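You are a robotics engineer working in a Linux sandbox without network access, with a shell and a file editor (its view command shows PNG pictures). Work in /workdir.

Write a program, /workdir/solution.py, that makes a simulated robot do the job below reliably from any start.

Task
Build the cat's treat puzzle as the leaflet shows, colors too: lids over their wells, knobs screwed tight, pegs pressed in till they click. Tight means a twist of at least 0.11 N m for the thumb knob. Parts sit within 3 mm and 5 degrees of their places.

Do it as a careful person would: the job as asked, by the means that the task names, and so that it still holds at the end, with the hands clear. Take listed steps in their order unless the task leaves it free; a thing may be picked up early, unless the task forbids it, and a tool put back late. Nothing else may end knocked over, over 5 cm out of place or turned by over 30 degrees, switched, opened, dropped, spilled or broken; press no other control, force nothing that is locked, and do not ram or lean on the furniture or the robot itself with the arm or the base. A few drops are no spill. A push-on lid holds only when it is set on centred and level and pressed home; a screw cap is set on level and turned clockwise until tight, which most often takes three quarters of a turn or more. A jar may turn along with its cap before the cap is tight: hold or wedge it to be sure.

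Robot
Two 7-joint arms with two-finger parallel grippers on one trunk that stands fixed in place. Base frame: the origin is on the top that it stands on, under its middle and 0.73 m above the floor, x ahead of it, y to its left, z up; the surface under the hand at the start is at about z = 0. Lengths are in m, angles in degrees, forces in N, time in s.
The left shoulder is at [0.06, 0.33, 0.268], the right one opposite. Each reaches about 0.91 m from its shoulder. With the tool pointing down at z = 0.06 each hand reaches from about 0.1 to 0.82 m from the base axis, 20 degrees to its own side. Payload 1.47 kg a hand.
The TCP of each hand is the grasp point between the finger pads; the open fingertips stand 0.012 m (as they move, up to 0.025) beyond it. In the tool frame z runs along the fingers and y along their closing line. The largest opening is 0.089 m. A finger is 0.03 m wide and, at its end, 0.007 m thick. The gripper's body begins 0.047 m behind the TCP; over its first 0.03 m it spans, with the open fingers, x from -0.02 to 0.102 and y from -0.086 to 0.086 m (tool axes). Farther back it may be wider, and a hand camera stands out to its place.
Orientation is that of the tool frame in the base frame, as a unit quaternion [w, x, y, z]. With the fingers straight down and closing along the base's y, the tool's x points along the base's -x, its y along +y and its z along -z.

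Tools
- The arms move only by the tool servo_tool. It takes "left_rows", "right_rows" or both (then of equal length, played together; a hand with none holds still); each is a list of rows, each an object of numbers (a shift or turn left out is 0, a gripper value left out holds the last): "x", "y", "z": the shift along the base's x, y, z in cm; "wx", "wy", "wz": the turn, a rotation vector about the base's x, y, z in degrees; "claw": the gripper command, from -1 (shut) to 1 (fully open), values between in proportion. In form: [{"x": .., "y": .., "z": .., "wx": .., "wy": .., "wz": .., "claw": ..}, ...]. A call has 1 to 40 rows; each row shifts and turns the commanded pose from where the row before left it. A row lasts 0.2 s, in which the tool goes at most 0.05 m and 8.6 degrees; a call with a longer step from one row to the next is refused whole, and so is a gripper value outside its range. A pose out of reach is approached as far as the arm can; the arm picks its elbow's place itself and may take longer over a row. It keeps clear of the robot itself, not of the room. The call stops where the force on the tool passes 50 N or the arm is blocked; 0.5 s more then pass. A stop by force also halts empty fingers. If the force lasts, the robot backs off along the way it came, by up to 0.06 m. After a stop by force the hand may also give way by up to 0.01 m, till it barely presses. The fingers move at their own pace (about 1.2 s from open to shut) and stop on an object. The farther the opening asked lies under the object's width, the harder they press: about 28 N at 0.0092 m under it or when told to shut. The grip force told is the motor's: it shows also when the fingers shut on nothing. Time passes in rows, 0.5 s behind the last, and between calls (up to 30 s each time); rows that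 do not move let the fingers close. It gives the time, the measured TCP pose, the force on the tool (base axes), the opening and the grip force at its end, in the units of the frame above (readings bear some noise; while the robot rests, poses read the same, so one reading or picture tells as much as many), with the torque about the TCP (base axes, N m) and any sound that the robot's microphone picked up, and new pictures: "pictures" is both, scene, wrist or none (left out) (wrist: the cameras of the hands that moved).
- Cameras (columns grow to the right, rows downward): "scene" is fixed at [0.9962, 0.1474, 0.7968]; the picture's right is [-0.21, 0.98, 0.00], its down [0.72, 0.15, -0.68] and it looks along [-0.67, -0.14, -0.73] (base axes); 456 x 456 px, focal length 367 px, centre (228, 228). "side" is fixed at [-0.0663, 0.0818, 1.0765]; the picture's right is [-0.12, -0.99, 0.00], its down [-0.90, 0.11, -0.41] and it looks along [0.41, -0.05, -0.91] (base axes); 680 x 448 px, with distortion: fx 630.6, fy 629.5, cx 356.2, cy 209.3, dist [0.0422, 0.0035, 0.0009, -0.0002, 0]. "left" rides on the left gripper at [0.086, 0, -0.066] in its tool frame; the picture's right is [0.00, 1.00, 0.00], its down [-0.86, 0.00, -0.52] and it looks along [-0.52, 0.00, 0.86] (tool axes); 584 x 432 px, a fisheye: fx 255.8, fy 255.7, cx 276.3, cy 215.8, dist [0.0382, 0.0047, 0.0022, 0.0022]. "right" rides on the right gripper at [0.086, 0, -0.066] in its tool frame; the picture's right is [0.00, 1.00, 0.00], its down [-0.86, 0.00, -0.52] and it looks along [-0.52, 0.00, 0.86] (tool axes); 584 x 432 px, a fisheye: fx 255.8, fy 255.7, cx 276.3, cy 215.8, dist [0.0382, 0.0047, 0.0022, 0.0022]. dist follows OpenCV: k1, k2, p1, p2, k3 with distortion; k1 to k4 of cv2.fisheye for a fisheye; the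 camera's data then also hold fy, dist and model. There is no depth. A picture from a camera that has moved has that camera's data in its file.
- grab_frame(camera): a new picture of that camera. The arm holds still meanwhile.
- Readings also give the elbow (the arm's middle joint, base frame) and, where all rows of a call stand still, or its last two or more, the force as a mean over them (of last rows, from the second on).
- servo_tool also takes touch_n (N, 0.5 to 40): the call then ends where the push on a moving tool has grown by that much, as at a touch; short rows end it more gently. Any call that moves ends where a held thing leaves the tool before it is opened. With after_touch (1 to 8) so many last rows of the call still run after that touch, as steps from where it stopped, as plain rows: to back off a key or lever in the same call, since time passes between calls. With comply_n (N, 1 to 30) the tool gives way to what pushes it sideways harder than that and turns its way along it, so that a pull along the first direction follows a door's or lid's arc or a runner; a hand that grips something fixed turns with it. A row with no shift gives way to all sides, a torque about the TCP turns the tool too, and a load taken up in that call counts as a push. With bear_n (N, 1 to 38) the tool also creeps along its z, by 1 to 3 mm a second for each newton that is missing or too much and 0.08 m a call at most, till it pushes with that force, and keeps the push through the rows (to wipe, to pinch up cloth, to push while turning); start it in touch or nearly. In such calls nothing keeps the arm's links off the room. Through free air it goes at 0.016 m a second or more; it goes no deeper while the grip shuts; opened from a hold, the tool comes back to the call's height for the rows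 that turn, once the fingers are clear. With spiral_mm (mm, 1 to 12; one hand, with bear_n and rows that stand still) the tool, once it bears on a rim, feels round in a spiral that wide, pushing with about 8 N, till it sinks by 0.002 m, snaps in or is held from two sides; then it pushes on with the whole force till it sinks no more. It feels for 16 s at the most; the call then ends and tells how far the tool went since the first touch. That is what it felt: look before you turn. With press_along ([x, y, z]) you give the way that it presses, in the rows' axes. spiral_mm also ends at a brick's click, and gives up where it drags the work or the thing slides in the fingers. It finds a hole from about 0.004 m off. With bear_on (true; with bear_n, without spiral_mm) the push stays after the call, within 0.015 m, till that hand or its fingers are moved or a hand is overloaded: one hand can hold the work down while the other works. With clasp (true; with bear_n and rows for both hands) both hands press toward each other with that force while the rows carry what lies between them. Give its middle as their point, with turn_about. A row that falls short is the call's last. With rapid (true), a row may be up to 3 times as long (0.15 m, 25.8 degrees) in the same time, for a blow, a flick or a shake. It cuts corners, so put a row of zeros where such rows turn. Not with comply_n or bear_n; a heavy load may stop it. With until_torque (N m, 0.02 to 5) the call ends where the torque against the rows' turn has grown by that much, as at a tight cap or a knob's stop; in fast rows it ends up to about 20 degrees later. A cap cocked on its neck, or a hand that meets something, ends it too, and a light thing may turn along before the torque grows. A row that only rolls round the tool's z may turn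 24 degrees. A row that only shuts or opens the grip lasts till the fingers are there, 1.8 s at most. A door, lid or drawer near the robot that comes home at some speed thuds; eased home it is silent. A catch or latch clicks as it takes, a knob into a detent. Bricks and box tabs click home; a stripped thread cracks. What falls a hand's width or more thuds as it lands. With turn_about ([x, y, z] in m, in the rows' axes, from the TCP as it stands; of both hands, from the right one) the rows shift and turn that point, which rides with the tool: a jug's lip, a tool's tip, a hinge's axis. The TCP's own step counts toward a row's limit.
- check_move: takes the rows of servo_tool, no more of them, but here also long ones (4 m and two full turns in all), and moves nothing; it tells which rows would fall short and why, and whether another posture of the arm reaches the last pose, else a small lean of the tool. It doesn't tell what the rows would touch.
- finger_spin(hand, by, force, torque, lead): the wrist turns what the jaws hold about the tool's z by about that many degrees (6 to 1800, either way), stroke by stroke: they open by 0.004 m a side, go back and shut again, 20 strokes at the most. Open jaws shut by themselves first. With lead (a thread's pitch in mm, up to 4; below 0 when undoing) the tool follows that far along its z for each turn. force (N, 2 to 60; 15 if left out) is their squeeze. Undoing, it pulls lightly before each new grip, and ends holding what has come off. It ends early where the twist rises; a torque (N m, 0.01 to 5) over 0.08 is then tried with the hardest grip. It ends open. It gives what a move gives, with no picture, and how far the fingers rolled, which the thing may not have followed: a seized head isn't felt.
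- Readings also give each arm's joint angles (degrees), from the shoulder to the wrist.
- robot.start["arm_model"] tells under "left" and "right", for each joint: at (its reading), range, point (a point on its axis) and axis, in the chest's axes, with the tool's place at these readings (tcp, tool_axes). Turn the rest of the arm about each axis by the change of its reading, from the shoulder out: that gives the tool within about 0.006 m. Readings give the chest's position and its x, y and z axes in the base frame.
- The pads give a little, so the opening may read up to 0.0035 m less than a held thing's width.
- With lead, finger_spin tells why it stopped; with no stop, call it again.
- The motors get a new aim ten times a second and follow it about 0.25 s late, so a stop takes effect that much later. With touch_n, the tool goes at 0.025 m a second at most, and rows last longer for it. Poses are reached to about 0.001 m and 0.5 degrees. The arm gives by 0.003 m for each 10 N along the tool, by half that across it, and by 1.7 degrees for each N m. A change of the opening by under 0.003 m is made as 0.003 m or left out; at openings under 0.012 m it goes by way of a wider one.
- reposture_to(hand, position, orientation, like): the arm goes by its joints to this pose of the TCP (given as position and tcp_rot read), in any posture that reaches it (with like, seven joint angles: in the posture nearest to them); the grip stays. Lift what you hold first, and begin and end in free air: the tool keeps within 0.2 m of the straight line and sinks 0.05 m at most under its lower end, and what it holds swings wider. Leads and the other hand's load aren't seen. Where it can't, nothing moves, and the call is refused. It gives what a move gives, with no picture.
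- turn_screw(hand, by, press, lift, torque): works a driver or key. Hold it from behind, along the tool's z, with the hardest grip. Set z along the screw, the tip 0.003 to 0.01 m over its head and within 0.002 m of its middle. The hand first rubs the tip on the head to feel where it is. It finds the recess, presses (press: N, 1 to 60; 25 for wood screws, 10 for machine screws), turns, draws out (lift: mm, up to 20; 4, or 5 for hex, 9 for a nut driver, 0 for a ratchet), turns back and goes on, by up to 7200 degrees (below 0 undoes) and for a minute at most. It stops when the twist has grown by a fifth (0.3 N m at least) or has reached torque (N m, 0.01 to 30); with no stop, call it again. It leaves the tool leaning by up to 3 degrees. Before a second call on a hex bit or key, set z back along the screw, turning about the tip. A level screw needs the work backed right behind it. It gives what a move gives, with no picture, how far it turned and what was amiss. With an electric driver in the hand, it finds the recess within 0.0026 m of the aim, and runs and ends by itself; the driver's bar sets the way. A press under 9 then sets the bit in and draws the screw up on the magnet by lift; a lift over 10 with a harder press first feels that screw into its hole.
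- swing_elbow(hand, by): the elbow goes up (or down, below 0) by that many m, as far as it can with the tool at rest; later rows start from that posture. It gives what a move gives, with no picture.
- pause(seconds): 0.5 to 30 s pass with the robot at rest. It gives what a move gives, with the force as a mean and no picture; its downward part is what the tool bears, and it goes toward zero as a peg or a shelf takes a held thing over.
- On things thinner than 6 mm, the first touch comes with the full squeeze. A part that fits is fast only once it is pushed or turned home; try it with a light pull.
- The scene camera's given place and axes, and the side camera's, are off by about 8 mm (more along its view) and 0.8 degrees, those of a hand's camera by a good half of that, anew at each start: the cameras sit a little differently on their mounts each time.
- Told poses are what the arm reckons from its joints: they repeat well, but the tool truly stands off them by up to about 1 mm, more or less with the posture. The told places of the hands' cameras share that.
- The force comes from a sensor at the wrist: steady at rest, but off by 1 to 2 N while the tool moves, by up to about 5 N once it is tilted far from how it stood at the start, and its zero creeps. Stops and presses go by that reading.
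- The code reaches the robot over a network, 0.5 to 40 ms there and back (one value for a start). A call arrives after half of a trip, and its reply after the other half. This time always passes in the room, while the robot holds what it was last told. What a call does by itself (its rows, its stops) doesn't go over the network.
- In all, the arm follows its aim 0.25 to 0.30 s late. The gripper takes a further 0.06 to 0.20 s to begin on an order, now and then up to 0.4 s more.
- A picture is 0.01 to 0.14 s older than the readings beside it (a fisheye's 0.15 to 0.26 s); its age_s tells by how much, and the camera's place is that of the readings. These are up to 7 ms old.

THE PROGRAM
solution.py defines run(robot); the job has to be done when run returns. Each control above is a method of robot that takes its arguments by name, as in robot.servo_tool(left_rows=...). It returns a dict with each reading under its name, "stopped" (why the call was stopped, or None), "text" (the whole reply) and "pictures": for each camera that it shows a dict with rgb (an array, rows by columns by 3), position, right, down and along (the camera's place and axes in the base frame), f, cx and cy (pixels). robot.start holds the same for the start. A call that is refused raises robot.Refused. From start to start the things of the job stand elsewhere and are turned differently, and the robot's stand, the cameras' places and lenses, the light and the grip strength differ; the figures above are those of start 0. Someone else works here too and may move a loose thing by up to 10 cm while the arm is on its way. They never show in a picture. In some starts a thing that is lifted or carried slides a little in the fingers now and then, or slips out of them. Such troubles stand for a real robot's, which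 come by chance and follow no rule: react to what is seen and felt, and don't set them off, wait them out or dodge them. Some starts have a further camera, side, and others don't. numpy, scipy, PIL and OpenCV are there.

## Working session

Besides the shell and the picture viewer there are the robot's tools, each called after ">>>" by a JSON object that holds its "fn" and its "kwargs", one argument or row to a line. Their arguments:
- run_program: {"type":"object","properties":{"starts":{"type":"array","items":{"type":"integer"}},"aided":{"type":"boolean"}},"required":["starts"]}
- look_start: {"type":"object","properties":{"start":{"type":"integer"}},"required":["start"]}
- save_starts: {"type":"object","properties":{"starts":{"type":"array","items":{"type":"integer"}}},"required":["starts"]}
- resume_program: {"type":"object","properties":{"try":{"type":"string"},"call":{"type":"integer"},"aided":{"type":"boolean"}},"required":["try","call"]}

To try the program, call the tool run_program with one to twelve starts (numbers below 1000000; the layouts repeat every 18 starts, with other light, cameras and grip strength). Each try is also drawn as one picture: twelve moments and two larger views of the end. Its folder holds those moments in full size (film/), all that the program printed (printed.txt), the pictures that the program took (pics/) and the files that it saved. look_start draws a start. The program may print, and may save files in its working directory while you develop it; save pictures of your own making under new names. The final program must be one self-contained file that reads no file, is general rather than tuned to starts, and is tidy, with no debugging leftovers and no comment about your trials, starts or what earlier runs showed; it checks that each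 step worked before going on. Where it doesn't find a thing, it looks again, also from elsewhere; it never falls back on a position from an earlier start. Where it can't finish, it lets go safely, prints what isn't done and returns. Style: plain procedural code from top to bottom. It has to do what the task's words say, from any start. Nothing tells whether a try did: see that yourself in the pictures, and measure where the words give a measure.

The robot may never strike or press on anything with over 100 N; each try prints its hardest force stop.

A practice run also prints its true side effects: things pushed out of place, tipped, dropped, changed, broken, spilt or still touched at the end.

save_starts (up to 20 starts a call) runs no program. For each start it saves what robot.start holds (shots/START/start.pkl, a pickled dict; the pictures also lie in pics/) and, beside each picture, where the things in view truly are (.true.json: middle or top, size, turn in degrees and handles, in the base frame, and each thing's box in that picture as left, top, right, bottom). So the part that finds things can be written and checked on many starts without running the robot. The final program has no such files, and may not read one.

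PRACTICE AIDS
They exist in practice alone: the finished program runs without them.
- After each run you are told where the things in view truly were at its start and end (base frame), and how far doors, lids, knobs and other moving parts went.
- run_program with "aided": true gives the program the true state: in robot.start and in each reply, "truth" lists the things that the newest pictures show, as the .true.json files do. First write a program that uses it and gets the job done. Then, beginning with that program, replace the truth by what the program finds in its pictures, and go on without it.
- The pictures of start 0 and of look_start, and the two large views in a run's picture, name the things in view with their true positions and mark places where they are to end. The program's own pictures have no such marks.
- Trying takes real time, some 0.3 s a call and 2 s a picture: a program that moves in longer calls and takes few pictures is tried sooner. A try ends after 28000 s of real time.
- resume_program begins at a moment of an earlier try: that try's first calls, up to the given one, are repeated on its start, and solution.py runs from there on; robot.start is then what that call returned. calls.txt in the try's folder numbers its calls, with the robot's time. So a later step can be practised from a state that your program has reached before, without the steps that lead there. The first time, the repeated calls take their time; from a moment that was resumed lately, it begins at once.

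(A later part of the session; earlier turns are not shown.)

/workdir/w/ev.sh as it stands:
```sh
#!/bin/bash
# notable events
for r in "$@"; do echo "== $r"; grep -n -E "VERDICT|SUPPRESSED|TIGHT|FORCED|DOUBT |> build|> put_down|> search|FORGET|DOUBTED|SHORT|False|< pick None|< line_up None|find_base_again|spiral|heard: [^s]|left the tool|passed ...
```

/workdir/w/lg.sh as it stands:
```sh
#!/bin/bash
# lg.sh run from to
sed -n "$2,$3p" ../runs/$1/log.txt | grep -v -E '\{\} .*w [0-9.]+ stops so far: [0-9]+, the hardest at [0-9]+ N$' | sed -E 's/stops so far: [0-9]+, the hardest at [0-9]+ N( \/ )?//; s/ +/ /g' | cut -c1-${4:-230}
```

>>> {"fn": "run_program", "kwargs": {
  "starts": [3,7,9,11,13,14,900,902],
  "aided": true
}}

```text
start 3: the program ran to its end; ended at 1272 s after 633 calls; force stops 0; side effects: none; picture: runs/015_start3/film.png
truly, at the start (base frame, m): treat cup middle [0.209, 0.199, 0.028], turned -17.0 degrees; treat cup middle [0.236, 0.43, 0.028], turned 69.0 degrees; treat cup middle [0.212, 0.075, 0.028], turned -155.0 degrees; swivel lid middle [0.395, -0.2, 0.015], turned 45.0 degrees; swivel lid middle [0.397, -0.343, 0.015], turned 60.0 degrees; forked post middle [0.475, 0.35, 0.059], turned -90.0 degrees; forked post middle [0.475, 0.28, 0.059], turned -90.0 degrees; tipping drum middle [0.506, 0.429, 0.045], turned 128.0 degrees; tall peg middle [0.496, -0.046, 0.018], turned -145.0 degrees; short peg middle [0.537, -0.229, 0.018], turned 90.0 degrees; short peg middle [0.559, -0.325, 0.009], turned 103.0 degrees; tall peg middle [0.483, -0.346, 0.018], turned -103.0 degrees; thumb knob middle [0.197, -0.218, 0.019], turned -45.0 degrees; thumb knob middle [0.321, -0.316, 0.019], turned 148.0 degrees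; puzzle base middle [0.365, 0.05, 0.033], turned -90.0 degrees; blue project board middle [0.36, 0.05, 0.013], turned -90.0 degrees
truly, at the end (base frame, m): treat cup middle [0.304, 0.15, 0.039], turned -32.0 degrees; treat cup middle [0.304, 0.069, 0.039], turned 33.0 degrees; treat cup middle [0.304, -0.01, 0.039], turned -134.0 degrees; swivel lid middle [0.368, 0.051, 0.04], turned -90.0 degrees; swivel lid middle [0.368, 0.148, 0.04], turned -90.0 degrees; forked post middle [0.434, 0.082, 0.07], turned -91.0 degrees; forked post middle [0.434, 0.162, 0.07], turned -90.0 degrees; tipping drum middle [0.434, 0.123, 0.096], turned 90.0 degrees; tall peg middle [0.437, 0.01, 0.056], turned -108.0 degrees; short peg middle [0.437, -0.07, 0.047], turned -144.0 degrees; short peg middle [0.405, -0.03, 0.047], turned -71.0 degrees; tall peg middle [0.37, -0.07, 0.056], turned -84.0 degrees; thumb knob middle [0.368, 0.075, 0.057], turned -36.0 degrees; thumb knob middle [0.368, 0.172, 0.057], turned -173.0 degrees; red shorts middle [0.303, -0.529, 0.034], its own corners (two of the hem, then the upper outer ends) [[0.258, -0.519, 0.001], [0.267, -0.648, 0.001], [0.371, -0.648, 0.005], [0.397, -0.499, 0.002]], the middle of its top edge [0.324, -0.605, 0.001], 18% lying open; address label middle [0.24, 0.56, 0.077], turned -90.0 degrees
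Traceback (most recent call last):
  File "solution.py", line 2100, in run
    try: _run(robot);verdict()
                     ~~~~~~~^^
  File "solution.py", line 2075, in verdict
    B=[t for t in T if 'base' in t['name']][0];base=(np.array(B['centre']),turn(0,0,heading(state['base'][1][:,0])));bad=[]
      ~~~~~~~~~~~~~~~~~~~~~~~~~~~~~~~~~~~~~^^^
IndexError: list index out of range

start 7: the program ran to its end; ended at 1407 s after 685 calls; force stops 0; side effects: none; picture: runs/015_start7/film.png
truly, at the start (base frame, m): treat cup middle [0.233, 0.282, 0.028], turned -48.0 degrees; treat cup middle [0.186, 0.421, 0.028], turned -61.0 degrees; treat cup middle [0.202, 0.197, 0.028], turned -127.0 degrees; swivel lid middle [0.556, -0.229, 0.013], turned 137.0 degrees; swivel lid middle [0.34, -0.342, 0.015], turned 63.0 degrees; forked post middle [0.475, 0.35, 0.059], turned -90.0 degrees; forked post middle [0.475, 0.28, 0.059], turned -90.0 degrees; tipping drum middle [0.505, 0.435, 0.045], turned -84.0 degrees; tall peg middle [0.509, -0.16, 0.018], turned -171.0 degrees; short peg middle [0.432, -0.195, 0.018], turned 166.0 degrees; short peg middle [0.511, -0.297, 0.018], turned 166.0 degrees; tall peg middle [0.435, -0.256, 0.018], turned -164.0 degrees; thumb knob middle [0.314, -0.207, 0.019], turned 116.0 degrees; thumb knob middle [0.256, -0.247, 0.019], turned -56.0 degrees; puzzle base middle [0.365, 0.05, 0.033], turned -90.0 degrees; blue project board middle [0.36, 0.05, 0.013], turned -90.0 degrees
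truly, at the end (base frame, m): treat cup middle [0.302, 0.15, 0.039], turned -42.0 degrees; treat cup middle [0.303, 0.069, 0.039], turned -43.0 degrees; treat cup middle [0.303, -0.011, 0.039], turned 179.0 degrees; swivel lid middle [0.367, 0.05, 0.04], turned -91.0 degrees; swivel lid middle [0.368, 0.148, 0.04], turned -90.0 degrees; forked post middle [0.433, 0.081, 0.07], turned -90.0 degrees; forked post middle [0.433, 0.162, 0.07], turned -90.0 degrees; tipping drum middle [0.432, 0.122, 0.096], turned -90.0 degrees; tall peg middle [0.37, -0.069, 0.056], turned -99.0 degrees; short peg middle [0.405, -0.03, 0.047], turned -179.0 degrees; short peg middle [0.437, -0.07, 0.047], turned -92.0 degrees; tall peg middle [0.437, 0.01, 0.056], turned -98.0 degrees; thumb knob middle [0.367, 0.172, 0.057], turned 97.0 degrees; thumb knob middle [0.367, 0.075, 0.057], turned -17.0 degrees; red shorts middle [0.303, -0.529, 0.034], its own corners (two of the hem, then the upper outer ends) [[0.258, -0.519, 0.001], [0.267, -0.648, 0.001], [0.371, -0.648, 0.005], [0.397, -0.499, 0.002]], the middle of its top edge [0.324, -0.605, 0.001], 18% lying open; address label middle [0.24, 0.56, 0.077], turned -90.0 degrees
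Traceback (most recent call last):
  File "solution.py", line 2100, in run
    try: _run(robot);verdict()
                     ~~~~~~~^^
  File "solution.py", line 2075, in verdict
    B=[t for t in T if 'base' in t['name']][0];base=(np.array(B['centre']),turn(0,0,heading(state['base'][1][:,0])));bad=[]
      ~~~~~~~~~~~~~~~~~~~~~~~~~~~~~~~~~~~~~^^^
IndexError: list index out of range

start 9: the program ran to its end; ended at 1273 s after 614 calls; force stops 0; side effects: none; picture: runs/015_start9/film.png
truly, at the start (base frame, m): treat cup middle [0.218, 0.355, 0.028], turned 47.0 degrees; treat cup middle [0.314, 0.425, 0.028], turned 144.0 degrees; treat cup middle [0.224, 0.285, 0.028], turned 159.0 degrees; swivel lid middle [0.375, -0.179, 0.015], turned -90.0 degrees; swivel lid middle [0.538, -0.356, 0.014], turned -109.0 degrees; forked post middle [0.475, 0.35, 0.059], turned -90.0 degrees; forked post middle [0.475, 0.28, 0.059], turned -90.0 degrees; tipping drum middle [0.452, 0.429, 0.045], turned -53.0 degrees; tall peg middle [0.501, 0.001, 0.018], turned -153.0 degrees; short peg middle [0.535, -0.072, 0.018], turned 176.0 degrees; short peg middle [0.433, -0.325, 0.018], turned 75.0 degrees; tall peg middle [0.437, -0.275, 0.018], turned 164.0 degrees; thumb knob middle [0.22, -0.199, 0.019], turned -118.0 degrees; thumb knob middle [0.252, -0.26, 0.019], turned -81.0 degrees; puzzle base middle [0.365, 0.05, 0.033], turned -90.0 degrees; blue project board middle [0.36, 0.05, 0.013], turned -90.0 degrees
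truly, at the end (base frame, m): treat cup middle [0.303, 0.15, 0.039], turned 7.0 degrees; treat cup middle [0.302, 0.07, 0.039], turned 135.0 degrees; treat cup middle [0.302, -0.01, 0.039], turned 170.0 degrees; swivel lid middle [0.367, 0.148, 0.04], turned -90.0 degrees; swivel lid middle [0.367, 0.051, 0.04], turned -90.0 degrees; forked post middle [0.433, 0.082, 0.07], turned -90.0 degrees; forked post middle [0.433, 0.162, 0.07], turned -90.0 degrees; tipping drum middle [0.433, 0.122, 0.096], turned -90.0 degrees; tall peg middle [0.437, 0.01, 0.056], turned -79.0 degrees; short peg middle [0.437, -0.07, 0.047], turned -113.0 degrees; short peg middle [0.405, -0.03, 0.047], turned -145.0 degrees; tall peg middle [0.37, -0.07, 0.056], turned -100.0 degrees; thumb knob middle [0.367, 0.075, 0.057], turned -99.0 degrees; thumb knob middle [0.367, 0.172, 0.057], turned -51.0 degrees; red shorts middle [0.303, -0.529, 0.034], its own corners (two of the hem, then the upper outer ends) [[0.258, -0.519, 0.001], [0.267, -0.648, 0.001], [0.371, -0.648, 0.005], [0.397, -0.499, 0.002]], the middle of its top edge [0.324, -0.605, 0.001], 18% lying open; address label middle [0.24, 0.56, 0.077], turned -90.0 degrees
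Traceback (most recent call last):
  File "solution.py", line 2100, in run
    try: _run(robot);verdict()
                     ~~~~~~~^^
  File "solution.py", line 2075, in verdict
    B=[t for t in T if 'base' in t['name']][0];base=(np.array(B['centre']),turn(0,0,heading(state['base'][1][:,0])));bad=[]
      ~~~~~~~~~~~~~~~~~~~~~~~~~~~~~~~~~~~~~^^^
IndexError: list index out of range

start 11: the program ran to its end; ended at 1370 s after 629 calls; force stops 1, the hardest at 50 N; side effects: none; picture: runs/015_start11/film.png
truly, at the start (base frame, m): treat cup middle [0.281, 0.288, 0.028], turned 134.0 degrees; treat cup middle [0.247, 0.4, 0.028], turned -85.0 degrees; treat cup middle [0.187, 0.291, 0.028], turned 163.0 degrees; swivel lid middle [0.4, -0.197, 0.015], turned 59.0 degrees; swivel lid middle [0.396, -0.314, 0.015], turned 113.0 degrees; forked post middle [0.475, 0.35, 0.059], turned -90.0 degrees; forked post middle [0.475, 0.28, 0.059], turned -90.0 degrees; tipping drum middle [0.441, 0.432, 0.045], turned -47.0 degrees; tall peg middle [0.497, -0.077, 0.018], turned 176.0 degrees; short peg middle [0.596, -0.248, 0.009], turned 44.0 degrees; short peg middle [0.481, -0.34, 0.018], turned -106.0 degrees; tall peg middle [0.572, -0.177, 0.012], turned 73.0 degrees; thumb knob middle [0.199, -0.21, 0.019], turned -103.0 degrees; thumb knob middle [0.282, -0.306, 0.019], turned 25.0 degrees; puzzle base middle [0.365, 0.05, 0.033], turned -90.0 degrees; blue project board middle [0.36, 0.05, 0.013], turned -90.0 degrees
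truly, at the end (base frame, m): treat cup middle [0.303, 0.151, 0.039], turned 125.0 degrees; treat cup middle [0.304, 0.071, 0.039], turned -152.0 degrees; treat cup middle [0.303, -0.009, 0.039], turned 69.0 degrees; swivel lid middle [0.367, 0.052, 0.04], turned -90.0 degrees; swivel lid middle [0.367, 0.149, 0.04], turned -90.0 degrees; forked post middle [0.433, 0.083, 0.07], turned -90.0 degrees; forked post middle [0.433, 0.163, 0.07], turned -90.0 degrees; tipping drum middle [0.433, 0.123, 0.096], turned -90.0 degrees; tall peg middle [0.436, 0.011, 0.056], turned -87.0 degrees; short peg middle [0.405, -0.029, 0.047], turned -121.0 degrees; short peg middle [0.437, -0.069, 0.047], turned -85.0 degrees; tall peg middle [0.37, -0.069, 0.056], turned -1.0 degrees; thumb knob middle [0.367, 0.173, 0.057], turned -85.0 degrees; thumb knob middle [0.367, 0.076, 0.057], turned -60.0 degrees; red shorts middle [0.303, -0.529, 0.034], its own corners (two of the hem, then the upper outer ends) [[0.258, -0.519, 0.001], [0.267, -0.648, 0.001], [0.371, -0.648, 0.005], [0.397, -0.499, 0.002]], the middle of its top edge [0.324, -0.605, 0.001], 18% lying open; address label middle [0.24, 0.56, 0.077], turned -90.0 degrees
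Traceback (most recent call last):
  File "solution.py", line 2100, in run
    try: _run(robot);verdict()
                     ~~~~~~~^^
  File "solution.py", line 2075, in verdict
    B=[t for t in T if 'base' in t['name']][0];base=(np.array(B['centre']),turn(0,0,heading(state['base'][1][:,0])));bad=[]
      ~~~~~~~~~~~~~~~~~~~~~~~~~~~~~~~~~~~~~^^^
IndexError: list index out of range

start 13: the program ran to its end; ended at 1333 s after 648 calls; force stops 0; side effects: none; picture: runs/015_start13/film.png
truly, at the start (base frame, m): treat cup middle [0.228, 0.074, 0.028], turned 175.0 degrees; treat cup middle [0.186, 0.244, 0.028], turned 21.0 degrees; treat cup middle [0.275, 0.327, 0.028], turned 83.0 degrees; swivel lid middle [0.341, -0.196, 0.015], turned -84.0 degrees; swivel lid middle [0.375, -0.289, 0.015], turned -90.0 degrees; forked post middle [0.475, 0.35, 0.059], turned -90.0 degrees; forked post middle [0.475, 0.28, 0.059], turned -90.0 degrees; tipping drum middle [0.357, 0.429, 0.045], turned 93.0 degrees; tall peg middle [0.486, 0.03, 0.018], turned -161.0 degrees; short peg middle [0.375, -0.362, 0.014], turned -33.0 degrees; short peg middle [0.534, -0.344, 0.018], turned -115.0 degrees; tall peg middle [0.426, -0.366, 0.009], turned 74.0 degrees; thumb knob middle [0.249, -0.213, 0.019], turned 6.0 degrees; thumb knob middle [0.26, -0.331, 0.019], turned 142.0 degrees; puzzle base middle [0.365, 0.05, 0.033], turned -90.0 degrees; blue project board middle [0.36, 0.05, 0.013], turned -90.0 degrees
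truly, at the end (base frame, m): treat cup middle [0.303, 0.149, 0.039], turned -164.0 degrees; treat cup middle [0.303, 0.07, 0.039], turned -35.0 degrees; treat cup middle [0.303, -0.011, 0.039], turned 87.0 degrees; swivel lid middle [0.367, 0.148, 0.04], turned -89.0 degrees; swivel lid middle [0.367, 0.051, 0.04], turned -90.0 degrees; forked post middle [0.433, 0.082, 0.07], turned -90.0 degrees; forked post middle [0.432, 0.162, 0.07], turned -90.0 degrees; tipping drum middle [0.433, 0.121, 0.096], turned 90.0 degrees; tall peg middle [0.437, 0.01, 0.056], turned -134.0 degrees; short peg middle [0.405, -0.03, 0.047], turned -131.0 degrees; short peg middle [0.437, -0.07, 0.047], turned -118.0 degrees; tall peg middle [0.37, -0.07, 0.056], turned -81.0 degrees; thumb knob middle [0.366, 0.172, 0.057], turned -17.0 degrees; thumb knob middle [0.367, 0.075, 0.057], turned -164.0 degrees; red shorts middle [0.303, -0.529, 0.034], its own corners (two of the hem, then the upper outer ends) [[0.258, -0.519, 0.001], [0.267, -0.648, 0.001], [0.371, -0.648, 0.005], [0.397, -0.499, 0.002]], the middle of its top edge [0.324, -0.605, 0.001], 18% lying open; address label middle [0.24, 0.56, 0.077], turned -90.0 degrees
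Traceback (most recent call last):
  File "solution.py", line 2100, in run
    try: _run(robot);verdict()
                     ~~~~~~~^^
  File "solution.py", line 2075, in verdict
    B=[t for t in T if 'base' in t['name']][0];base=(np.array(B['centre']),turn(0,0,heading(state['base'][1][:,0])));bad=[]
      ~~~~~~~~~~~~~~~~~~~~~~~~~~~~~~~~~~~~~^^^
IndexError: list index out of range

start 14: the program ran to its end; ended at 1286 s after 632 calls; force stops 0; side effects: none; picture: runs/015_start14/film.png
truly, at the start (base frame, m): treat cup middle [0.201, 0.033, 0.028], turned 171.0 degrees; treat cup middle [0.306, 0.438, 0.028], turned 16.0 degrees; treat cup middle [0.215, 0.208, 0.028], turned 84.0 degrees; swivel lid middle [0.375, -0.179, 0.015], turned -90.0 degrees; swivel lid middle [0.389, -0.356, 0.013], turned -2.0 degrees; forked post middle [0.475, 0.35, 0.059], turned -90.0 degrees; forked post middle [0.475, 0.28, 0.059], turned -90.0 degrees; tipping drum middle [0.463, 0.449, 0.045], turned -101.0 degrees; tall peg middle [0.509, -0.12, 0.018], turned -107.0 degrees; short peg middle [0.538, -0.242, 0.018], turned -148.0 degrees; short peg middle [0.508, -0.285, 0.018], turned 173.0 degrees; tall peg middle [0.428, -0.205, 0.018], turned 161.0 degrees; thumb knob middle [0.308, -0.207, 0.019], turned -57.0 degrees; thumb knob middle [0.277, -0.304, 0.019], turned -33.0 degrees; puzzle base middle [0.365, 0.05, 0.033], turned -90.0 degrees; blue project board middle [0.36, 0.05, 0.013], turned -90.0 degrees
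truly, at the end (base frame, m): treat cup middle [0.303, 0.15, 0.039], turned -157.0 degrees; treat cup middle [0.303, 0.07, 0.039], turned 24.0 degrees; treat cup middle [0.302, -0.011, 0.039], turned 55.0 degrees; swivel lid middle [0.366, 0.148, 0.04], turned -91.0 degrees; swivel lid middle [0.367, 0.051, 0.04], turned -90.0 degrees; forked post middle [0.432, 0.082, 0.07], turned -90.0 degrees; forked post middle [0.432, 0.162, 0.07], turned -90.0 degrees; tipping drum middle [0.433, 0.123, 0.096], turned -89.0 degrees; tall peg middle [0.437, 0.01, 0.056], turned -95.0 degrees; short peg middle [0.437, -0.07, 0.047], turned 179.0 degrees; short peg middle [0.405, -0.03, 0.047], turned -104.0 degrees; tall peg middle [0.369, -0.07, 0.056], turned -89.0 degrees; thumb knob middle [0.367, 0.172, 0.057], turned -91.0 degrees; thumb knob middle [0.367, 0.075, 0.057], turned 7.0 degrees; red shorts middle [0.303, -0.529, 0.034], its own corners (two of the hem, then the upper outer ends) [[0.258, -0.519, 0.001], [0.267, -0.648, 0.001], [0.371, -0.648, 0.005], [0.397, -0.499, 0.002]], the middle of its top edge [0.324, -0.605, 0.001], 18% lying open; address label middle [0.24, 0.56, 0.077], turned -90.0 degrees
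Traceback (most recent call last):
  File "solution.py", line 2100, in run
    try: _run(robot);verdict()
                     ~~~~~~~^^
  File "solution.py", line 2075, in verdict
    B=[t for t in T if 'base' in t['name']][0];base=(np.array(B['centre']),turn(0,0,heading(state['base'][1][:,0])));bad=[]
      ~~~~~~~~~~~~~~~~~~~~~~~~~~~~~~~~~~~~~^^^
IndexError: list index out of range

start 900: the program ran to its end; ended at 1820 s after 937 calls; force stops 0; side effects: none; picture: runs/015_start900/film.png
truly, at the start (base frame, m): treat cup middle [0.206, 0.254, 0.028], turned 70.0 degrees; treat cup middle [0.206, 0.095, 0.028], turned -101.0 degrees; treat cup middle [0.253, 0.356, 0.028], turned 134.0 degrees; swivel lid middle [0.554, -0.324, 0.013], turned 61.0 degrees; swivel lid middle [0.361, -0.35, 0.015], turned 167.0 degrees; forked post middle [0.475, 0.35, 0.059], turned -90.0 degrees; forked post middle [0.475, 0.28, 0.059], turned -90.0 degrees; tipping drum middle [0.326, 0.447, 0.045], turned -176.0 degrees; tall peg middle [0.491, -0.097, 0.018], turned 125.0 degrees; short peg middle [0.339, -0.218, 0.018], turned 51.0 degrees; short peg middle [0.429, -0.347, 0.018], turned -114.0 degrees; tall peg middle [0.377, -0.247, 0.018], turned 86.0 degrees; thumb knob middle [0.22, -0.133, 0.019], turned 33.0 degrees; thumb knob middle [0.213, -0.246, 0.019], turned 65.0 degrees; puzzle base middle [0.365, 0.05, 0.033], turned -90.0 degrees; blue project board middle [0.36, 0.05, 0.013], turned -90.0 degrees
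truly, at the end (base frame, m): treat cup middle [0.304, 0.15, 0.039], turned 34.0 degrees; treat cup middle [0.304, 0.07, 0.039], turned -60.0 degrees; treat cup middle [0.304, -0.01, 0.039], turned 85.0 degrees; swivel lid middle [0.368, 0.051, 0.04], turned -90.0 degrees; swivel lid middle [0.368, 0.147, 0.04], turned -90.0 degrees; forked post middle [0.434, 0.162, 0.07], turned -90.0 degrees; forked post middle [0.434, 0.082, 0.07], turned -90.0 degrees; tipping drum middle [0.434, 0.122, 0.096], turned 90.0 degrees; tall peg middle [0.37, -0.07, 0.056], turned 133.0 degrees; short peg middle [0.405, -0.03, 0.048], turned -50.0 degrees; short peg middle [0.437, -0.07, 0.047], turned -23.0 degrees; tall peg middle [0.437, 0.01, 0.056], turned -80.0 degrees; thumb knob middle [0.368, 0.172, 0.057], turned 21.0 degrees; thumb knob middle [0.367, 0.075, 0.057], turned 79.0 degrees; red shorts middle [0.303, -0.529, 0.034], its own corners (two of the hem, then the upper outer ends) [[0.258, -0.519, 0.001], [0.267, -0.648, 0.001], [0.371, -0.648, 0.005], [0.397, -0.499, 0.002]], the middle of its top edge [0.324, -0.605, 0.001], 18% lying open; address label middle [0.24, 0.56, 0.077], turned -90.0 degrees
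Traceback (most recent call last):
  File "solution.py", line 2100, in run
    try: _run(robot);verdict()
                     ~~~~~~~^^
  File "solution.py", line 2075, in verdict
    B=[t for t in T if 'base' in t['name']][0];base=(np.array(B['centre']),turn(0,0,heading(state['base'][1][:,0])));bad=[]
      ~~~~~~~~~~~~~~~~~~~~~~~~~~~~~~~~~~~~~^^^
IndexError: list index out of range

start 902: the program ran to its end; ended at 2989 s after 1669 calls; force stops 0; side effects: none; picture: runs/015_start902/film.png
truly, at the start (base frame, m): treat cup middle [0.227, 0.038, 0.028], turned 95.0 degrees; treat cup middle [0.29, 0.334, 0.028], turned -114.0 degrees; treat cup middle [0.218, 0.162, 0.028], turned -143.0 degrees; swivel lid middle [0.5, -0.358, 0.012], turned 172.0 degrees; swivel lid middle [0.374, -0.351, 0.015], turned 136.0 degrees; forked post middle [0.475, 0.35, 0.059], turned -90.0 degrees; forked post middle [0.475, 0.28, 0.059], turned -90.0 degrees; tipping drum middle [0.439, 0.426, 0.045], turned 179.0 degrees; tall peg middle [0.495, -0.003, 0.018], turned 155.0 degrees; short peg middle [0.517, -0.221, 0.018], turned 133.0 degrees; short peg middle [0.36, -0.278, 0.018], turned 142.0 degrees; tall peg middle [0.526, -0.283, 0.018], turned -178.0 degrees; thumb knob middle [0.195, -0.035, 0.019], turned 93.0 degrees; thumb knob middle [0.237, -0.294, 0.019], turned -18.0 degrees; puzzle base middle [0.365, 0.05, 0.033], turned -90.0 degrees; blue project board middle [0.36, 0.05, 0.013], turned -90.0 degrees
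truly, at the end (base frame, m): treat cup middle [0.342, 0.27, 0.028], turned 34.0 degrees; treat cup middle [0.302, 0.073, 0.039], turned 6.0 degrees; treat cup middle [0.303, -0.008, 0.039], turned -170.0 degrees; swivel lid middle [0.366, 0.054, 0.04], turned -89.0 degrees; swivel lid middle [0.366, 0.151, 0.04], turned -89.0 degrees; forked post middle [0.382, 0.331, 0.019], turned -155.0 degrees; forked post middle [0.43, 0.165, 0.07], turned -89.0 degrees; tipping drum middle [0.44, 0.426, 0.045], turned 179.0 degrees; tall peg middle [0.371, -0.067, 0.056], turned -168.0 degrees; short peg middle [0.405, -0.027, 0.047], turned -77.0 degrees; short peg middle [0.438, -0.066, 0.047], turned -142.0 degrees; tall peg middle [0.437, 0.014, 0.056], turned -81.0 degrees; thumb knob middle [0.306, 0.157, 0.034], turned -118.0 degrees; thumb knob middle [0.365, 0.175, 0.057], turned 35.0 degrees; red shorts middle [0.303, -0.529, 0.034], its own corners (two of the hem, then the upper outer ends) [[0.258, -0.519, 0.001], [0.267, -0.648, 0.001], [0.371, -0.648, 0.005], [0.397, -0.499, 0.002]], the middle of its top edge [0.324, -0.605, 0.001], 18% lying open; address label middle [0.239, 0.564, 0.077], turned -89.0 degrees
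Not done: the white knob at [0.002 0.025] on the base.
Not done: the red cup at [-0.062  0.1  ] on the base.
Not done: the brown post at [0.068 0.032] on the base.
Not done: the white drum at [0.068 0.072] on the base.
Traceback (most recent call last):
  File "solution.py", line 2100, in run
    try: _run(robot);verdict()
                     ~~~~~~~^^
  File "solution.py", line 2075, in verdict
    B=[t for t in T if 'base' in t['name']][0];base=(np.array(B['centre']),turn(0,0,heading(state['base'][1][:,0])));bad=[]
      ~~~~~~~~~~~~~~~~~~~~~~~~~~~~~~~~~~~~~^^^
IndexError: list index out of range
```

```bash
cd /workdir/w; sed -i "s/B=\[t for t in T if 'base' in t\['name'\]\]\[0\];base=.*;bad=\[\]/base=state['base'];bad=[]/" dev_log.py; grep -h CWD ../runs/015_start*/log.txt | cut -c1-100; ./ev.sh 015_start{3,7,9,11,13,14} | grep -v -E "Traceback|IndexError" | cut -c1-140
```

```text
 629 1370.1 CWD /workdir/runs/015_start11 maxrss 249
 648 1332.7 CWD /workdir/runs/015_start13 maxrss 248
 632 1286.2 CWD /workdir/runs/015_start14 maxrss 257
 633 1272.2 CWD /workdir/runs/015_start3 maxrss 248
 685 1406.7 CWD /workdir/runs/015_start7 maxrss 248
 614 1273.4 CWD /workdir/runs/015_start9 maxrss 249
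 937 1819.9 CWD /workdir/runs/015_start900 maxrss 248
1669 2988.6 CWD /workdir/runs/015_start902 maxrss 248
== 015_start3
193: 141 376.2 > build (<step knob white [0.002 0.025 0.013]
   212: 153 400.4 > put_down (right)
264: 186 602.2 > build (<step cup red [-0.062 0.1 -0.014]>)
   283: 199 630.2 > put_down (left)
330: 229 670.9 > build (<step cup yellow [-0.062 0.02 -0.014
   349: 239 692.7 > put_down (left)
591: 403 925.8 > build (<step tall peg green [ 0.072 -0.04 -
   614: 417 952.7  right {} [ 0.3798 -0.2413 0.1057] F [-0.9 -0.4 -0.6] w 0.0 stopped in row 15 (right hand): the held thing left the tool; 
   615: 417 952.7 travel SHORT right [[ 0.3734 -0.2522 0.0986] tilt55.1 yaw75.3] [[ 0.3798 -0.2413 0.1057] tilt52.4 yaw78.6] [ 27.4 -11.2 -4
   616: 417 952.7 FORGET <green tall peg [ 0.385 -0.2191 0.1052] tilt37.8 yaw165.2>
   617: 417 952.7 < hand_over False  
   618: 417 952.7 > search ()
697: 478 1038.4 > build (<step tall peg green [ 0.005 -0.12 
   718: 491 1061.2 > put_down (right)
901: 607 1233.6 > build (<step drum white [0.068 0.072 0.025
== 015_start7
193: 143 383.1 > build (<step knob white [0.002 0.025 0.013]
   212: 155 406.6 > put_down (right)
264: 185 606.7 > build (<step cup red [-0.062 0.1 -0.014]>)
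   283: 198 632.3 > put_down (left)
330: 228 674.0 > build (<step cup yellow [-0.062 0.02 -0.014
   349: 238 698.2 > put_down (left)
396: 266 739.1 > build (<step cup blue [-0.062 -0.06 -0.014]
   415: 278 760.5 > put_down (left)
469: 306 801.7 > build (<step short peg orange [ 0.072 -0.12
   491: 317 830.9 > put_down (right)
561: 371 909.2 > build (<step short peg orange [ 0.04 -0.08 
   582: 384 942.4 > put_down (right)
658: 440 1019.9 > build (<step tall peg green [ 0.072 -0.04 
   680: 453 1050.3 > put_down (right)
758: 512 1136.0 > build (<step tall peg green [ 0.005 -0.12 
   775: 524 1164.8 < close_on False  
   776: 524 1164.8 < pick None  
   793: 537 1191.2 < close_on False  
   794: 537 1191.2 < pick None  
   815: 549 1218.1 > put_down (right)
986: 657 1362.7 > build (<step drum white [0.068 0.072 0.025
== 015_start9
142: 112 185.9 > build (<step knob white [0.002 0.122 0.013]
   162: 123 210.7 > put_down (right)
215: 154 404.5 > build (<step knob white [0.002 0.025 0.013]
   234: 164 427.0 > put_down (right)
286: 195 626.4 > build (<step cup red [-0.062 0.1 -0.014]>)
   305: 208 652.9 > put_down (left)
397: 262 731.6 > build (<step cup blue [-0.062 -0.06 -0.014]
   416: 274 753.9 > put_down (left)
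531: 348 866.9 > build (<step short peg orange [ 0.04 -0.08 
   552: 361 893.9 > put_down (right)
688: 464 1051.0 > build (<step tall peg green [ 0.005 -0.12 
   709: 476 1080.2 > put_down (right)
882: 587 1227.9 > build (<step drum white [0.068 0.072 0.025
== 015_start11
142: 111 194.4 > build (<step knob white [0.002 0.122 0.013]
   162: 123 221.9 > put_down (right)
215: 154 450.3 > build (<step knob white [0.002 0.025 0.013]
   234: 166 473.6 > put_down (right)
338: 226 724.8 > build (<step cup yellow [-0.062 0.02 -0.014
   357: 238 748.1 > put_down (left)
404: 266 791.9 > build (<step cup blue [-0.062 -0.06 -0.014]
   423: 278 812.2 > put_down (left)
470: 308 858.4 > build (<step short peg orange [ 0.072 -0.12
   492: 319 884.8 > put_down (right)
642: 431 1047.3 > build (<step tall peg green [ 0.072 -0.04 
   708: 483 1142.7  left {} [0.4357 0.0123 0.1135] F [-0.5 0.3 0.6] w 0.0 heard: snap / stopped in row 1 (left hand): the force on the tool 
717: 487 1147.0 > build (<step tall peg green [ 0.005 -0.12 
   738: 500 1177.4 > put_down (right)
903: 603 1328.4 > build (<step drum white [0.068 0.072 0.025
== 015_start13
142: 108 185.6 > build (<step knob white [0.002 0.122 0.013]
   162: 120 212.7 > put_down (right)
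222: 153 410.0 > build (<step knob white [0.002 0.025 0.013]
   241: 164 432.9 > put_down (right)
347: 229 677.8 > build (<step cup yellow [-0.062 0.02 -0.014
   366: 240 700.1 > put_down (left)
533: 348 859.5 > build (<step short peg orange [ 0.04 -0.08 
   554: 361 882.8 > put_down (right)
622: 412 958.3 > build (<step tall peg green [ 0.072 -0.04 -
   644: 425 994.5 > put_down (right)
720: 481 1081.2 > build (<step tall peg green [ 0.005 -0.12 
   742: 495 1109.0  right {} [ 0.3834 -0.2747 0.1011] F [-0.2 -0.9 0.2] w 0.0 stopped in row 16 (right hand): the held thing left the tool; 
   743: 495 1109.0 travel SHORT right [[ 0.3727 -0.2577 0.0929] tilt55.1 yaw75.4] [[ 0.3834 -0.2747 0.1011] tilt49.8 yaw94.4] [ -7. -4.7 -11
   744: 495 1109.0 FORGET <green tall peg [ 0.3853 -0.2444 0.1029] tilt41.1 yaw-175.9>
   745: 495 1109.0 < hand_over False  
   746: 495 1109.0 > search ()
816: 547 1188.0 > build (<step post brown [ 0.068 0.112 -0.0
   840: 560 1207.2  left {} [0.4682 0.2614 0.1533] F [ 0.4 0.3 -0.1] w 0.0 stopped in row 5 (left hand): the held thing left the tool; the c
   841: 560 1207.2 travel SHORT left [[0.4314 0.1631 0.1369] tilt0.1 yaw-89.7] [[0.4682 0.2614 0.1533] tilt0.1 yaw-88.5] [103.3 -61.4 -77.5 
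   842: 560 1207.2 FORGET <brown post [0.4682 0.2609 0.113 ] tilt0.2 yaw91.5>
   843: 560 1207.2 < line_up None  
   844: 560 1207.2 < set_in False  
   845: 560 1207.2 > search ()
946: 620 1288.0 > build (<step drum white [0.068 0.072 0.025
== 015_start14
213: 156 409.3 > build (<step knob white [0.002 0.025 0.013]
   232: 167 431.5 > put_down (right)
374: 252 714.8 > build (<step cup blue [-0.062 -0.06 -0.014]
   393: 264 739.4 > put_down (left)
533: 359 876.5 > build (<step short peg orange [ 0.04 -0.08 
   554: 372 899.7 > put_down (right)
703: 484 1059.3 > build (<step tall peg green [ 0.005 -0.12 
   724: 495 1081.9 > put_down (right)
896: 603 1241.0 > build (<step drum white [0.068 0.072 0.025
```

```bash
cd /workdir/w && ./lg.sh 015_start7 758 812 200 | grep -v -E " (fit|rims|p|shoot) " | cut -c1-200 | head -24;  ./lg.sh 015_start11 690 710 150 | grep -v -E " (fit|rims|shoot) "
```

```text
 512 1136.0 > build (<step tall peg green [ 0.005 -0.12 -0.012]>)
 512 1136.0 best_grasp right <green tall peg [ 0.509 -0.1602 0.0182] tilt92.5 yaw-171.3> <move w0.067 c2.46 room4.1 op0.079> [[ 0.5089 -0.1597 0.0304] tilt2.5 yaw8.7]
 513 1143.2 > pick (right,<green tall peg [ 0.509 -0.1602 0.0182] tilt92.5 yaw-171.3>,<step tall peg green [ 0.005 -0.12 -0.012]>,<move w0.067 c2.46 room4.1 op0.079>)
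 516 1148.1 confirmed True <green tall peg [ 0.509 -0.1627 0.0166] tilt90.0 yaw-171.0>
 516 1148.1 best_grasp right <green tall peg [ 0.509 -0.1627 0.0166] tilt90.0 yaw-171.0> <move w0.018 c3.52 room3.6 op0.030> [[ 0.5082 -0.1144 0.042 ] tilt37.7 yaw-70.7]
 519 1156.0 confirmed True <green tall peg [ 0.509 -0.1627 0.0166] tilt90.0 yaw-170.9>
 519 1156.0 best_grasp right <green tall peg [ 0.509 -0.1627 0.0166] tilt90.0 yaw-170.9> <move w0.018 c3.22 room3.6 op0.030> [[ 0.5082 -0.1144 0.042 ] tilt37.7 yaw-70.6]
 519 1156.0 > close_on (right,<green tall peg [ 0.509 -0.1627 0.0166] tilt90.0 yaw-170.9>,<move w0.018 c3.22 room3.6 op0.030>)
 521 1160.5 * servo_tool right {'touch_n': 4} [ 0.5089 -0.1135 0.0426] F [1.6 1.6 1.7] w 0.0305 
 524 1164.8 < close_on False cpu0.0 
 524 1164.8 < pick None cpu5.5 
 524 1164.8 best_grasp right <green tall peg [ 0.509 -0.1627 0.0166] tilt90.0 yaw-170.9> <move w0.018 c3.26 room3.6 op0.030> [[ 0.5082 -0.1144 0.042 ] tilt37.7 yaw-70.6]
 524 1164.8 > pick (right,<green tall peg [ 0.509 -0.1627 0.0166] tilt90.0 yaw-170.9>,<step tall peg green [ 0.005 -0.12 -0.012]>,<move w0.018 c3.26 room3.6 op0.030>)
 527 1173.3 confirmed True <green tall peg [ 0.5113 -0.1596 0.0197] tilt87.8 yaw-176.6>
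 527 1173.3 best_grasp right <green tall peg [ 0.5113 -0.1596 0.0197] tilt87.8 yaw-176.6> <move w0.018 c2.61 room6.6 op0.030> [[ 0.5148 -0.1124 0.0449] tilt35.7 yaw-76.5]
 530 1180.8 confirmed True <green tall peg [ 0.5101 -0.1619 0.0171] tilt90.0 yaw-175.5>
 530 1180.8 best_grasp right <green tall peg [ 0.5101 -0.1619 0.0171] tilt90.0 yaw-175.5> <move w0.018 c3.13 room4.1 op0.030> [[ 0.5131 -0.1137 0.0424] tilt37.7 yaw-75.2]
 530 1180.8 > close_on (right,<green tall peg [ 0.5101 -0.1619 0.0171] tilt90.0 yaw-175.5>,<move w0.018 c3.13 room4.1 op0.030>)
 534 1187.0 * servo_tool right {'touch_n': 4} [ 0.5138 -0.1139 0.0424] F [ 1.9 0.3 -0.2] w 0.03 
 537 1191.2 < close_on False cpu0.0 
 537 1191.2 < pick None cpu4.9 
 537 1191.2 best_grasp right <green tall peg [ 0.5101 -0.1619 0.0171] tilt90.0 yaw-175.5> <move w0.067 c2.69 room2.7 op0.079> [[ 0.5101 -0.1619 0.0293] tilt0.0 yaw4.5]
 537 1191.2 > pick (right,<green tall peg [ 0.5101 -0.1619 0.0171] tilt90.0 yaw-175.5>,<step tall peg green [ 0.005 -0.12 -0.012]>,<move w0.067 c2.69 room2.7 op0.079>)
 540 1198.7 confirmed True <green tall peg [ 0.5097 -0.1625 0.0171] tilt90.0 yaw-175.3>
 466 1125.1 > push (left,10)
 467 1125.9 p [0.4369 0.0107 0.103 ] [-1.6 -0.6 4.6]
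 468 1126.7 p [0.4368 0.0107 0.1023] [-1. -0.4 7.3]
 469 1127.5 p [0.4363 0.0108 0.1 ] [ 1.1 -0.6 7.7]
 470 1128.3 p [0.4365 0.0111 0.0994] [-1.3 0.1 12.4]
 471 1129.5 p [0.4365 0.0116 0.0992] [ 0.6 -1.7 -0.8]
 471 1129.5 < push None cpu0.0 
 471 1129.5 height_over 5.3
 471 1129.5 height_over 5.3
 471 1129.5 < lower_in True cpu0.0 
 473 1132.3 > press_home (left,<green tall peg [0.4369 0.0108 0.0556] tilt0.1 yaw-180.0>)
 478 1138.5 * servo_tool left {'touch_n': 4} [0.4376 0.0112 0.1181] F [0.1 0. 0.4] w 0.0 stopped in row 6 (left hand): TOUCH
 478 1138.5 height_over 4.8
 478 1138.5 > push (left,41)
 479 1139.3 p [0.4371 0.0109 0.118 ] [ 0.2 -0.4 4.4]
 480 1140.1 p [0.438 0.0111 0.1179] [-0.8 0. 10.2]
 481 1140.9 p [0.4372 0.0118 0.1175] [-0.8 0.1 15.4]
 482 1141.7 p [0.4372 0.0116 0.1168] [-1. 0.3 18.1]
 483 1142.7 * servo_tool left {} [0.4357 0.0123 0.1135] F [-0.5 0.3 0.6] w 0.0 heard: snap / stopped in row 1 (left hand): the force on the tool passe
 483 1142.7 p [0.4357 0.0123 0.1135] [-0.5 0.3 0.6]
 483 1142.7 < push None cpu0.0 
```

```bash
cd /workdir/w && cat > dr.sh <<'E'
#!/bin/bash
# drops and what was found after
for r in "$@"; do echo "== $r"; grep -n -E "> build|< build False|FORCED|FOUND|DOUBT <|SUPPRESSED|TIGHT|< close_on False|< lift False|sits_right False|press_home False|screw_tight False|VERDICT|blocked|passed its" ../runs/$r/log.txt | awk -F: '$1>60' | sed -E "s/ +/ /g; s/: [0-9]+ [0-9.]+ /: /; s/cpu[0-9.]+//; s/([0-9]\.[0-9]{3})[0-9]/\1/g; s/doubt //" | awk '/> build/{b=$0;next}{if(b)print substr(b,1,40);b="";print "   " substr($0,1,110)}'; done
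E
chmod +x dr.sh; ./dr.sh 015_start900 015_start902
```

```text
== 015_start900
   73: FORCED DROP <teal lid [ 0.367 -0.059 0.084 ] tilt0.6 yaw45.8>
   83: FOUND <teal lid [ 0.349 -0.123 0.015] tilt0.7 yaw5.5> 0.74
140: > build (<step lid teal [ 0.002 -0.
   193: < sits_right False  
   194: DOUBT <teal lid [0.366 0.051 0.039] tilt0.2 yaw89.7>
   200: FOUND <teal lid [0.366 0.050 0.047] tilt11.6 yaw89.4> 0.71
248: > build (<step knob white [0.002 0.
   270: FORCED DROP <white knob [ 0.219 -0.133 0.088] tilt0.0 yaw-24.3>
   278: FOUND <white knob [ 0.22 -0.132 0.019] tilt0.8 yaw8.6> 0.78
401: > build (<step cup red [-0.062 0.1 
   421: FORCED DROP <red cup [0.323 0.252 0.056] tilt0.2 yaw16.0>
   428: FOUND <red cup [0.270 0.254 0.029] tilt5.3 yaw-7.2> 0.54
495: > build (<step cup yellow [-0.062 0
   516: FORCED DROP <yellow cup [0.303 0.069 0.065] tilt0.3 yaw15.2>
   525: FOUND <yellow cup [0.306 0.066 0.046] tilt124.2 yaw-128.3> 0.53
626: > build (<step cup blue [-0.062 -0.
   646: FORCED DROP <blue cup [0.343 0.310 0.056] tilt0.2 yaw10.6>
   657: FOUND <blue cup [0.301 0.331 0.027] tilt0.7 yaw-1.0> 0.58
703: > build (<step short peg orange [ 0
   726: FORCED DROP <orange short peg [ 0.401 -0.283 0.070] tilt60.7 yaw-151.6>
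   733: FOUND <orange short peg [ 0.414 -0.293 0.017] tilt88.6 yaw-135.9> 0.72
809: > build (<step short peg orange [ 0
   831: FORCED DROP <orange short peg [ 0.320 -0.188 0.031] tilt89.9 yaw-128.4>
   838: FOUND <orange short peg [ 0.338 -0.201 0.017] tilt87.5 yaw-129.2> 0.71
979: > build (<step tall peg green [ 0.0
   1002: FORCED DROP <green tall peg [ 0.475 -0.115 0.059] tilt87.6 yaw-72.0>
   1009: FOUND <green tall peg [ 0.496 -0.107 0.017] tilt89.8 yaw-57.9> 0.69
1077: > build (<step post brown [ 0.068 
   1101: FORCED DROP <brown post [0.434 0.161 0.095] tilt0.2 yaw89.5>
1207: > build (<step drum white [0.068 0
   1245: FORCED DROP <white drum [0.391 0.248 0.175] tilt0.3 yaw-53.1>
   1253: FOUND <white drum [0.400 0.353 0.029] tilt87.2 yaw126.9> 0.63
   1372: < sits_right False  
   1373: DOUBT <white drum [0.433 0.122 0.093 ] tilt0.1 yaw89.6>
   1379: FOUND <white drum [0.434 0.119 0.098] tilt2.6 yaw90.0> 0.52
== 015_start902
   73: FORCED DROP <teal lid [0.363 0.095 0.083] tilt3.7 yaw112.0>
   81: FOUND <teal lid [0.364 0.051 0.039] tilt1.2 yaw155.8> 0.75
130: > build (<step lid teal [ 0.002 -0.
   159: FOUND <teal lid [ 0.498 -0.359 0.011] tilt18.6 yaw-21.4> 0.77
214: > build (<step knob white [0.002 0.
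   236: FORCED DROP <white knob [0.366 0.172 0.079 ] tilt0.3 yaw-15.3>
   244: FOUND <white knob [0.302 0.156 0.032] tilt2.4 yaw-41.3> 0.54
320: > build (<step knob white [0.002 0.
   323: < build False  
324: > build (<step cup red [-0.062 0.1 
   345: FORCED DROP <red cup [0.297 0.142 0.082] tilt0.1 yaw-27.2>
   353: FOUND <red cup [0.271 0.105 0.053] tilt0.5 yaw14.3> 0.56
   423: < sits_right False  
   424: DOUBT <red cup [0.302 0.150 0.038] tilt0.0 yaw134.8>
   430: FOUND <red cup [0.303 0.149 0.066] tilt3.3 yaw23.2> 0.52
   1000: < build False  
1001: > build (<step cup yellow [-0.062 
   1022: FORCED DROP <yellow cup [0.301 0.131 0.082] tilt0.1 yaw29.9>
   1032: FOUND <yellow cup [0.260 0.243 0.031] tilt90.2 yaw-169.0> 0.71
1122: > build (<step cup blue [-0.062 -0
   1128: DOUBT <red cup [0.322 0.250 0.017] tilt0.3 yaw-150.3>
   1135: FOUND <red cup [0.322 0.250 0.028 ] tilt0.9 yaw16.6> 0.56
   1157: FORCED DROP <blue cup [ 0.303 -0.009 0.090] tilt0.3 yaw-0.5>
   1168: FOUND <blue cup [0.293 0.013 0.053 ] tilt2.8 yaw12.2> 0.6
   1187: DOUBT <blue cup [0.293 0.012 0.052] tilt0.1 yaw-3.5>
   1194: FOUND <blue cup [0.297 0.010 0.051] tilt9.0 yaw2.7> 0.47
1377: > build (<step tall peg green [ 0.
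   1400: FORCED DROP <green tall peg [ 0.403 -0.236 0.074 ] tilt46.5 yaw-155.7>
   1407: FOUND <green tall peg [ 0.401 -0.231 0.017] tilt89.6 yaw-121.1> 0.72
1542:1008 1878.1 > build (<step post bro
   1566:1021 1898.9 FORCED DROP <brown post [0.434 0.161 0.095] tilt0.2 yaw89.9>
1603:1041 1918.5 > build (<step post bro
   1627:1054 1937.9 FORCED DROP <brown post [0.455 0.216 0.188] tilt0.1 yaw90.0>
   1635:1063 1948.1 FOUND <brown post [0.398 0.246 0.017] tilt89.9 yaw-72.1> 0.58
   1799:1147 2103.4 < sits_right False  
   1800:1147 2103.4 DOUBT <brown post [0.434 0.082 0.070] tilt0.2 yaw89.6>
   1806:1156 2120.6 FOUND <brown post [0.413 0.091 0.045] tilt107.9 yaw158.8> 0.47
   1816:1159 2125.0 DOUBT <brown post [0.413 0.091 0.045] tilt107.9 yaw158.8>
   1823:1167 2136.0 FOUND <brown post [0.405 0.092 0.049] tilt66.7 yaw-9.8> 0.46
   1849:1180 2153.3 < lift False  
   1875:1196 2175.4 < lift False  
   1877:1198 2177.9 < build False  
1878:1198 2177.9 > build (<step knob whi
   1881:1198 2177.9 < build False  
1882:1198 2177.9 > build (<step cup red 
   1893:1204 2190.3 DOUBT <brown post [0.391 0.088 0.044] tilt89.6 yaw-93.6>
   1900:1212 2202.0 FOUND <brown post [0.395 0.088 0.054] tilt113.4 yaw88.7> 0.66
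   2124:1341 2426.7 < sits_right False  
   2125:1341 2426.7 DOUBT <red cup [0.300 0.152 0.038] tilt0.1 yaw60.7>
   2131:1349 2434.5 FOUND <red cup [0.290 0.138 0.058] tilt19.8 yaw-13.1> 0.55
   2214:1382 2480.0 < sits_right False  
   2215:1382 2480.0 DOUBT <red cup [0.300 0.152 0.038] tilt0.1 yaw75.6>
   2221:1390 2488.3 FOUND <red cup [0.292 0.135 0.051 ] tilt124.1 yaw-20.0> 0.45
   2259:1412 2525.0 FOUND <red cup [0.310 0.307 0.028] tilt0.9 yaw13.5> 0.59
   2438:1524 2717.7 < build False  
2439:1524 2717.7 > build (<step post bro
   2520:1572 2813.4 DOUBT <brown post [0.342 0.370 0.049] tilt135.1 yaw-154.9>
   2527:1580 2820.9 FOUND <brown post [0.351 0.352 0.017] tilt87.4 yaw24.8> 0.61
   2571:1603 2870.7 DOUBT <brown post [0.382 0.330 0.051] tilt135.0 yaw-155.4>
   2578:1611 2881.9 FOUND <brown post [0.391 0.309 0.017] tilt89.6 yaw25.3> 0.51
   2622:1636 2931.5 DOUBT <brown post [0.383 0.331 0.050] tilt135.3 yaw-155.1>
   2629:1644 2942.7 FOUND <brown post [0.392 0.311 0.017] tilt89.5 yaw24.7> 0.65
   2667:1667 2984.0 < build False  
```

```bash
cd /workdir/w && ./lg.sh 015_start902 1636 1800 200 | grep -v -E " (fit|rims|p|height_over|best_grasp|measure_base|> push|< push|> close_on|> lift|< lift|> pick) " | sed -E 's/([0-9]\.[0-9]{3})[0-9]/\1/g; s/^ *[0-9]+ [0-9.]+ //; s/cpu[0-9.]+//' | cut -c1-150
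```

```text
< search None  
shoot left 173
confirmed True <brown post [0.399 0.246 0.018] tilt90.0 yaw-72.0>
shoot left 174
confirmed True <brown post [0.399 0.246 0.018] tilt90.0 yaw-72.1>
* servo_tool left {'touch_n': 4} [0.403 0.248 0.036] F [-0.3 0.2 0.5] w 0.031 
< close_on True  grip [45.227 0. 18.323] axis [-1. 0.001 -0.003] x [0.001 1. 0.003]
< pick <pass w0.02 c0.00 room7.3 op0.032>  
> hand_over (left)
shoot left 175
measure_grip True grip [45.227 0. 18.323] axis [-1. 0.001 -0.003] x [0.001 1. 0.003]
shoot right 176
* servo_tool right {'touch_n': 4} [0.354 0.304 0.147] F [-1.5 0.4 0.7] w 0.034 
< close_on True  grip [ 0.350 0. 90.967] axis [ 0.004 0.002 -1. ] x [ 0.003 -1. -0.002]
* reposture_to left {'hand': 'left', 'position': [0.4003200000000004, 0.42976, 0.3], 'orientation': [np.float64(0.0), np.float64(1.0), np.float64(-6.1
< hand_over True  
> set_in (right,<step post brown [ 0.068 0.032 -0.014]>)
> line_up (right,<step post brown [ 0.068 0.032 -0.014]>)
shoot right 177
measure_grip True grip [ 0.350 0. 90.967] axis [ 0.004 0.002 -1. ] x [ 0.003 -1. -0.002]
< line_up [[ 0.068 0.032 -0.014] tilt180.0 yaw-90.0]  
> lower_in (right,[[ 0.068 0.032 -0.014] tilt180.0 yaw-90.0],<step post brown [ 0.068 0.032 -0.014]>)
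* servo_tool right {'touch_n': 4} [0.434 0.081 0.124] F [-1.4 0.3 1. ] w 0.019 stopped in row 4 (right hand): TOUCH
* servo_tool right {'bear_n': 10, 'press_along': [0, 0, -1], 'spiral_mm': 4} [0.433 0.082 0.123] F [-3.7 -2.4 8.4] w 0.019 the right tool went since t
< lower_in False  
* servo_tool right {'comply_n': 2} [0.433 0.082 0.123] F [-3.6 -2.5 8.3] w 0.019 
* servo_tool right {'touch_n': 4} [0.432 0.082 0.132] F [-1.7 0.1 0. ] w 0.019 
> line_up (right,<step post brown [ 0.068 0.032 -0.014]>)
shoot right 178
measure_grip True grip [ 0.350 0. 90.967] axis [ 0.004 0.002 -1. ] x [ 0.003 -1. -0.002]
< line_up [[ 0.068 0.032 -0.014] tilt180.0 yaw-90.0]  
> lower_in (right,[[ 0.068 0.032 -0.014] tilt180.0 yaw-90.0],<step post brown [ 0.068 0.032 -0.014]>)
* servo_tool right {'touch_n': 4} [0.433 0.081 0.123] F [-1.9 0.2 0.7] w 0.019 stopped in row 4 (right hand): TOUCH
* servo_tool right {'bear_n': 10, 'press_along': [0, 0, -1], 'spiral_mm': 4} [0.432 0.081 0.122] F [-1.7 -2.7 8.2] w 0.019 the right tool went since t
< lower_in False  
* servo_tool right {'comply_n': 2} [0.432 0.082 0.122] F [-1.7 -2. 8.1] w 0.019 
* servo_tool right {'touch_n': 4} [0.43 0.081 0.132] F [-1.8 0.5 0.1] w 0.019 
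> line_up (right,<step post brown [ 0.068 0.032 -0.014]>)
shoot right 179
measure_grip True grip [13.038 0.687 94.760] axis [-0.14 0.003 -0.990] x [ 0.003 -1. -0.004 ]
shoot right 180
measure_grip True grip [13.177 0.641 94.833 ] axis [-0.140 0.004 -0.990] x [ 0.003 -1. -0.004]
< line_up [[ 0.068 0.032 -0.014] tilt180.0 yaw-90.0]  
> lower_in (right,[[ 0.068 0.032 -0.014] tilt180.0 yaw-90.0],<step post brown [ 0.068 0.032 -0.014]>)
* servo_tool right {'touch_n': 4} [0.434 0.082 0.124] F [-1.7 0.3 0.7] w 0.019 stopped in row 6 (right hand): TOUCH
* servo_tool right {'bear_n': 10, 'press_along': [0, 0, -1], 'spiral_mm': 4} [0.432 0.082 0.123 ] F [-4.4 -0.7 7.7] w 0.019 the right tool went since 
< lower_in True  
> sits_right (right,<brown post [0.433 0.081 0.070] tilt0.2 yaw89.5>)
shoot right 181
shoot right 182
shoot right 183
< sits_right False  
doubt DOUBT <brown post [0.434 0.082 0.070] tilt0.2 yaw89.6>
```

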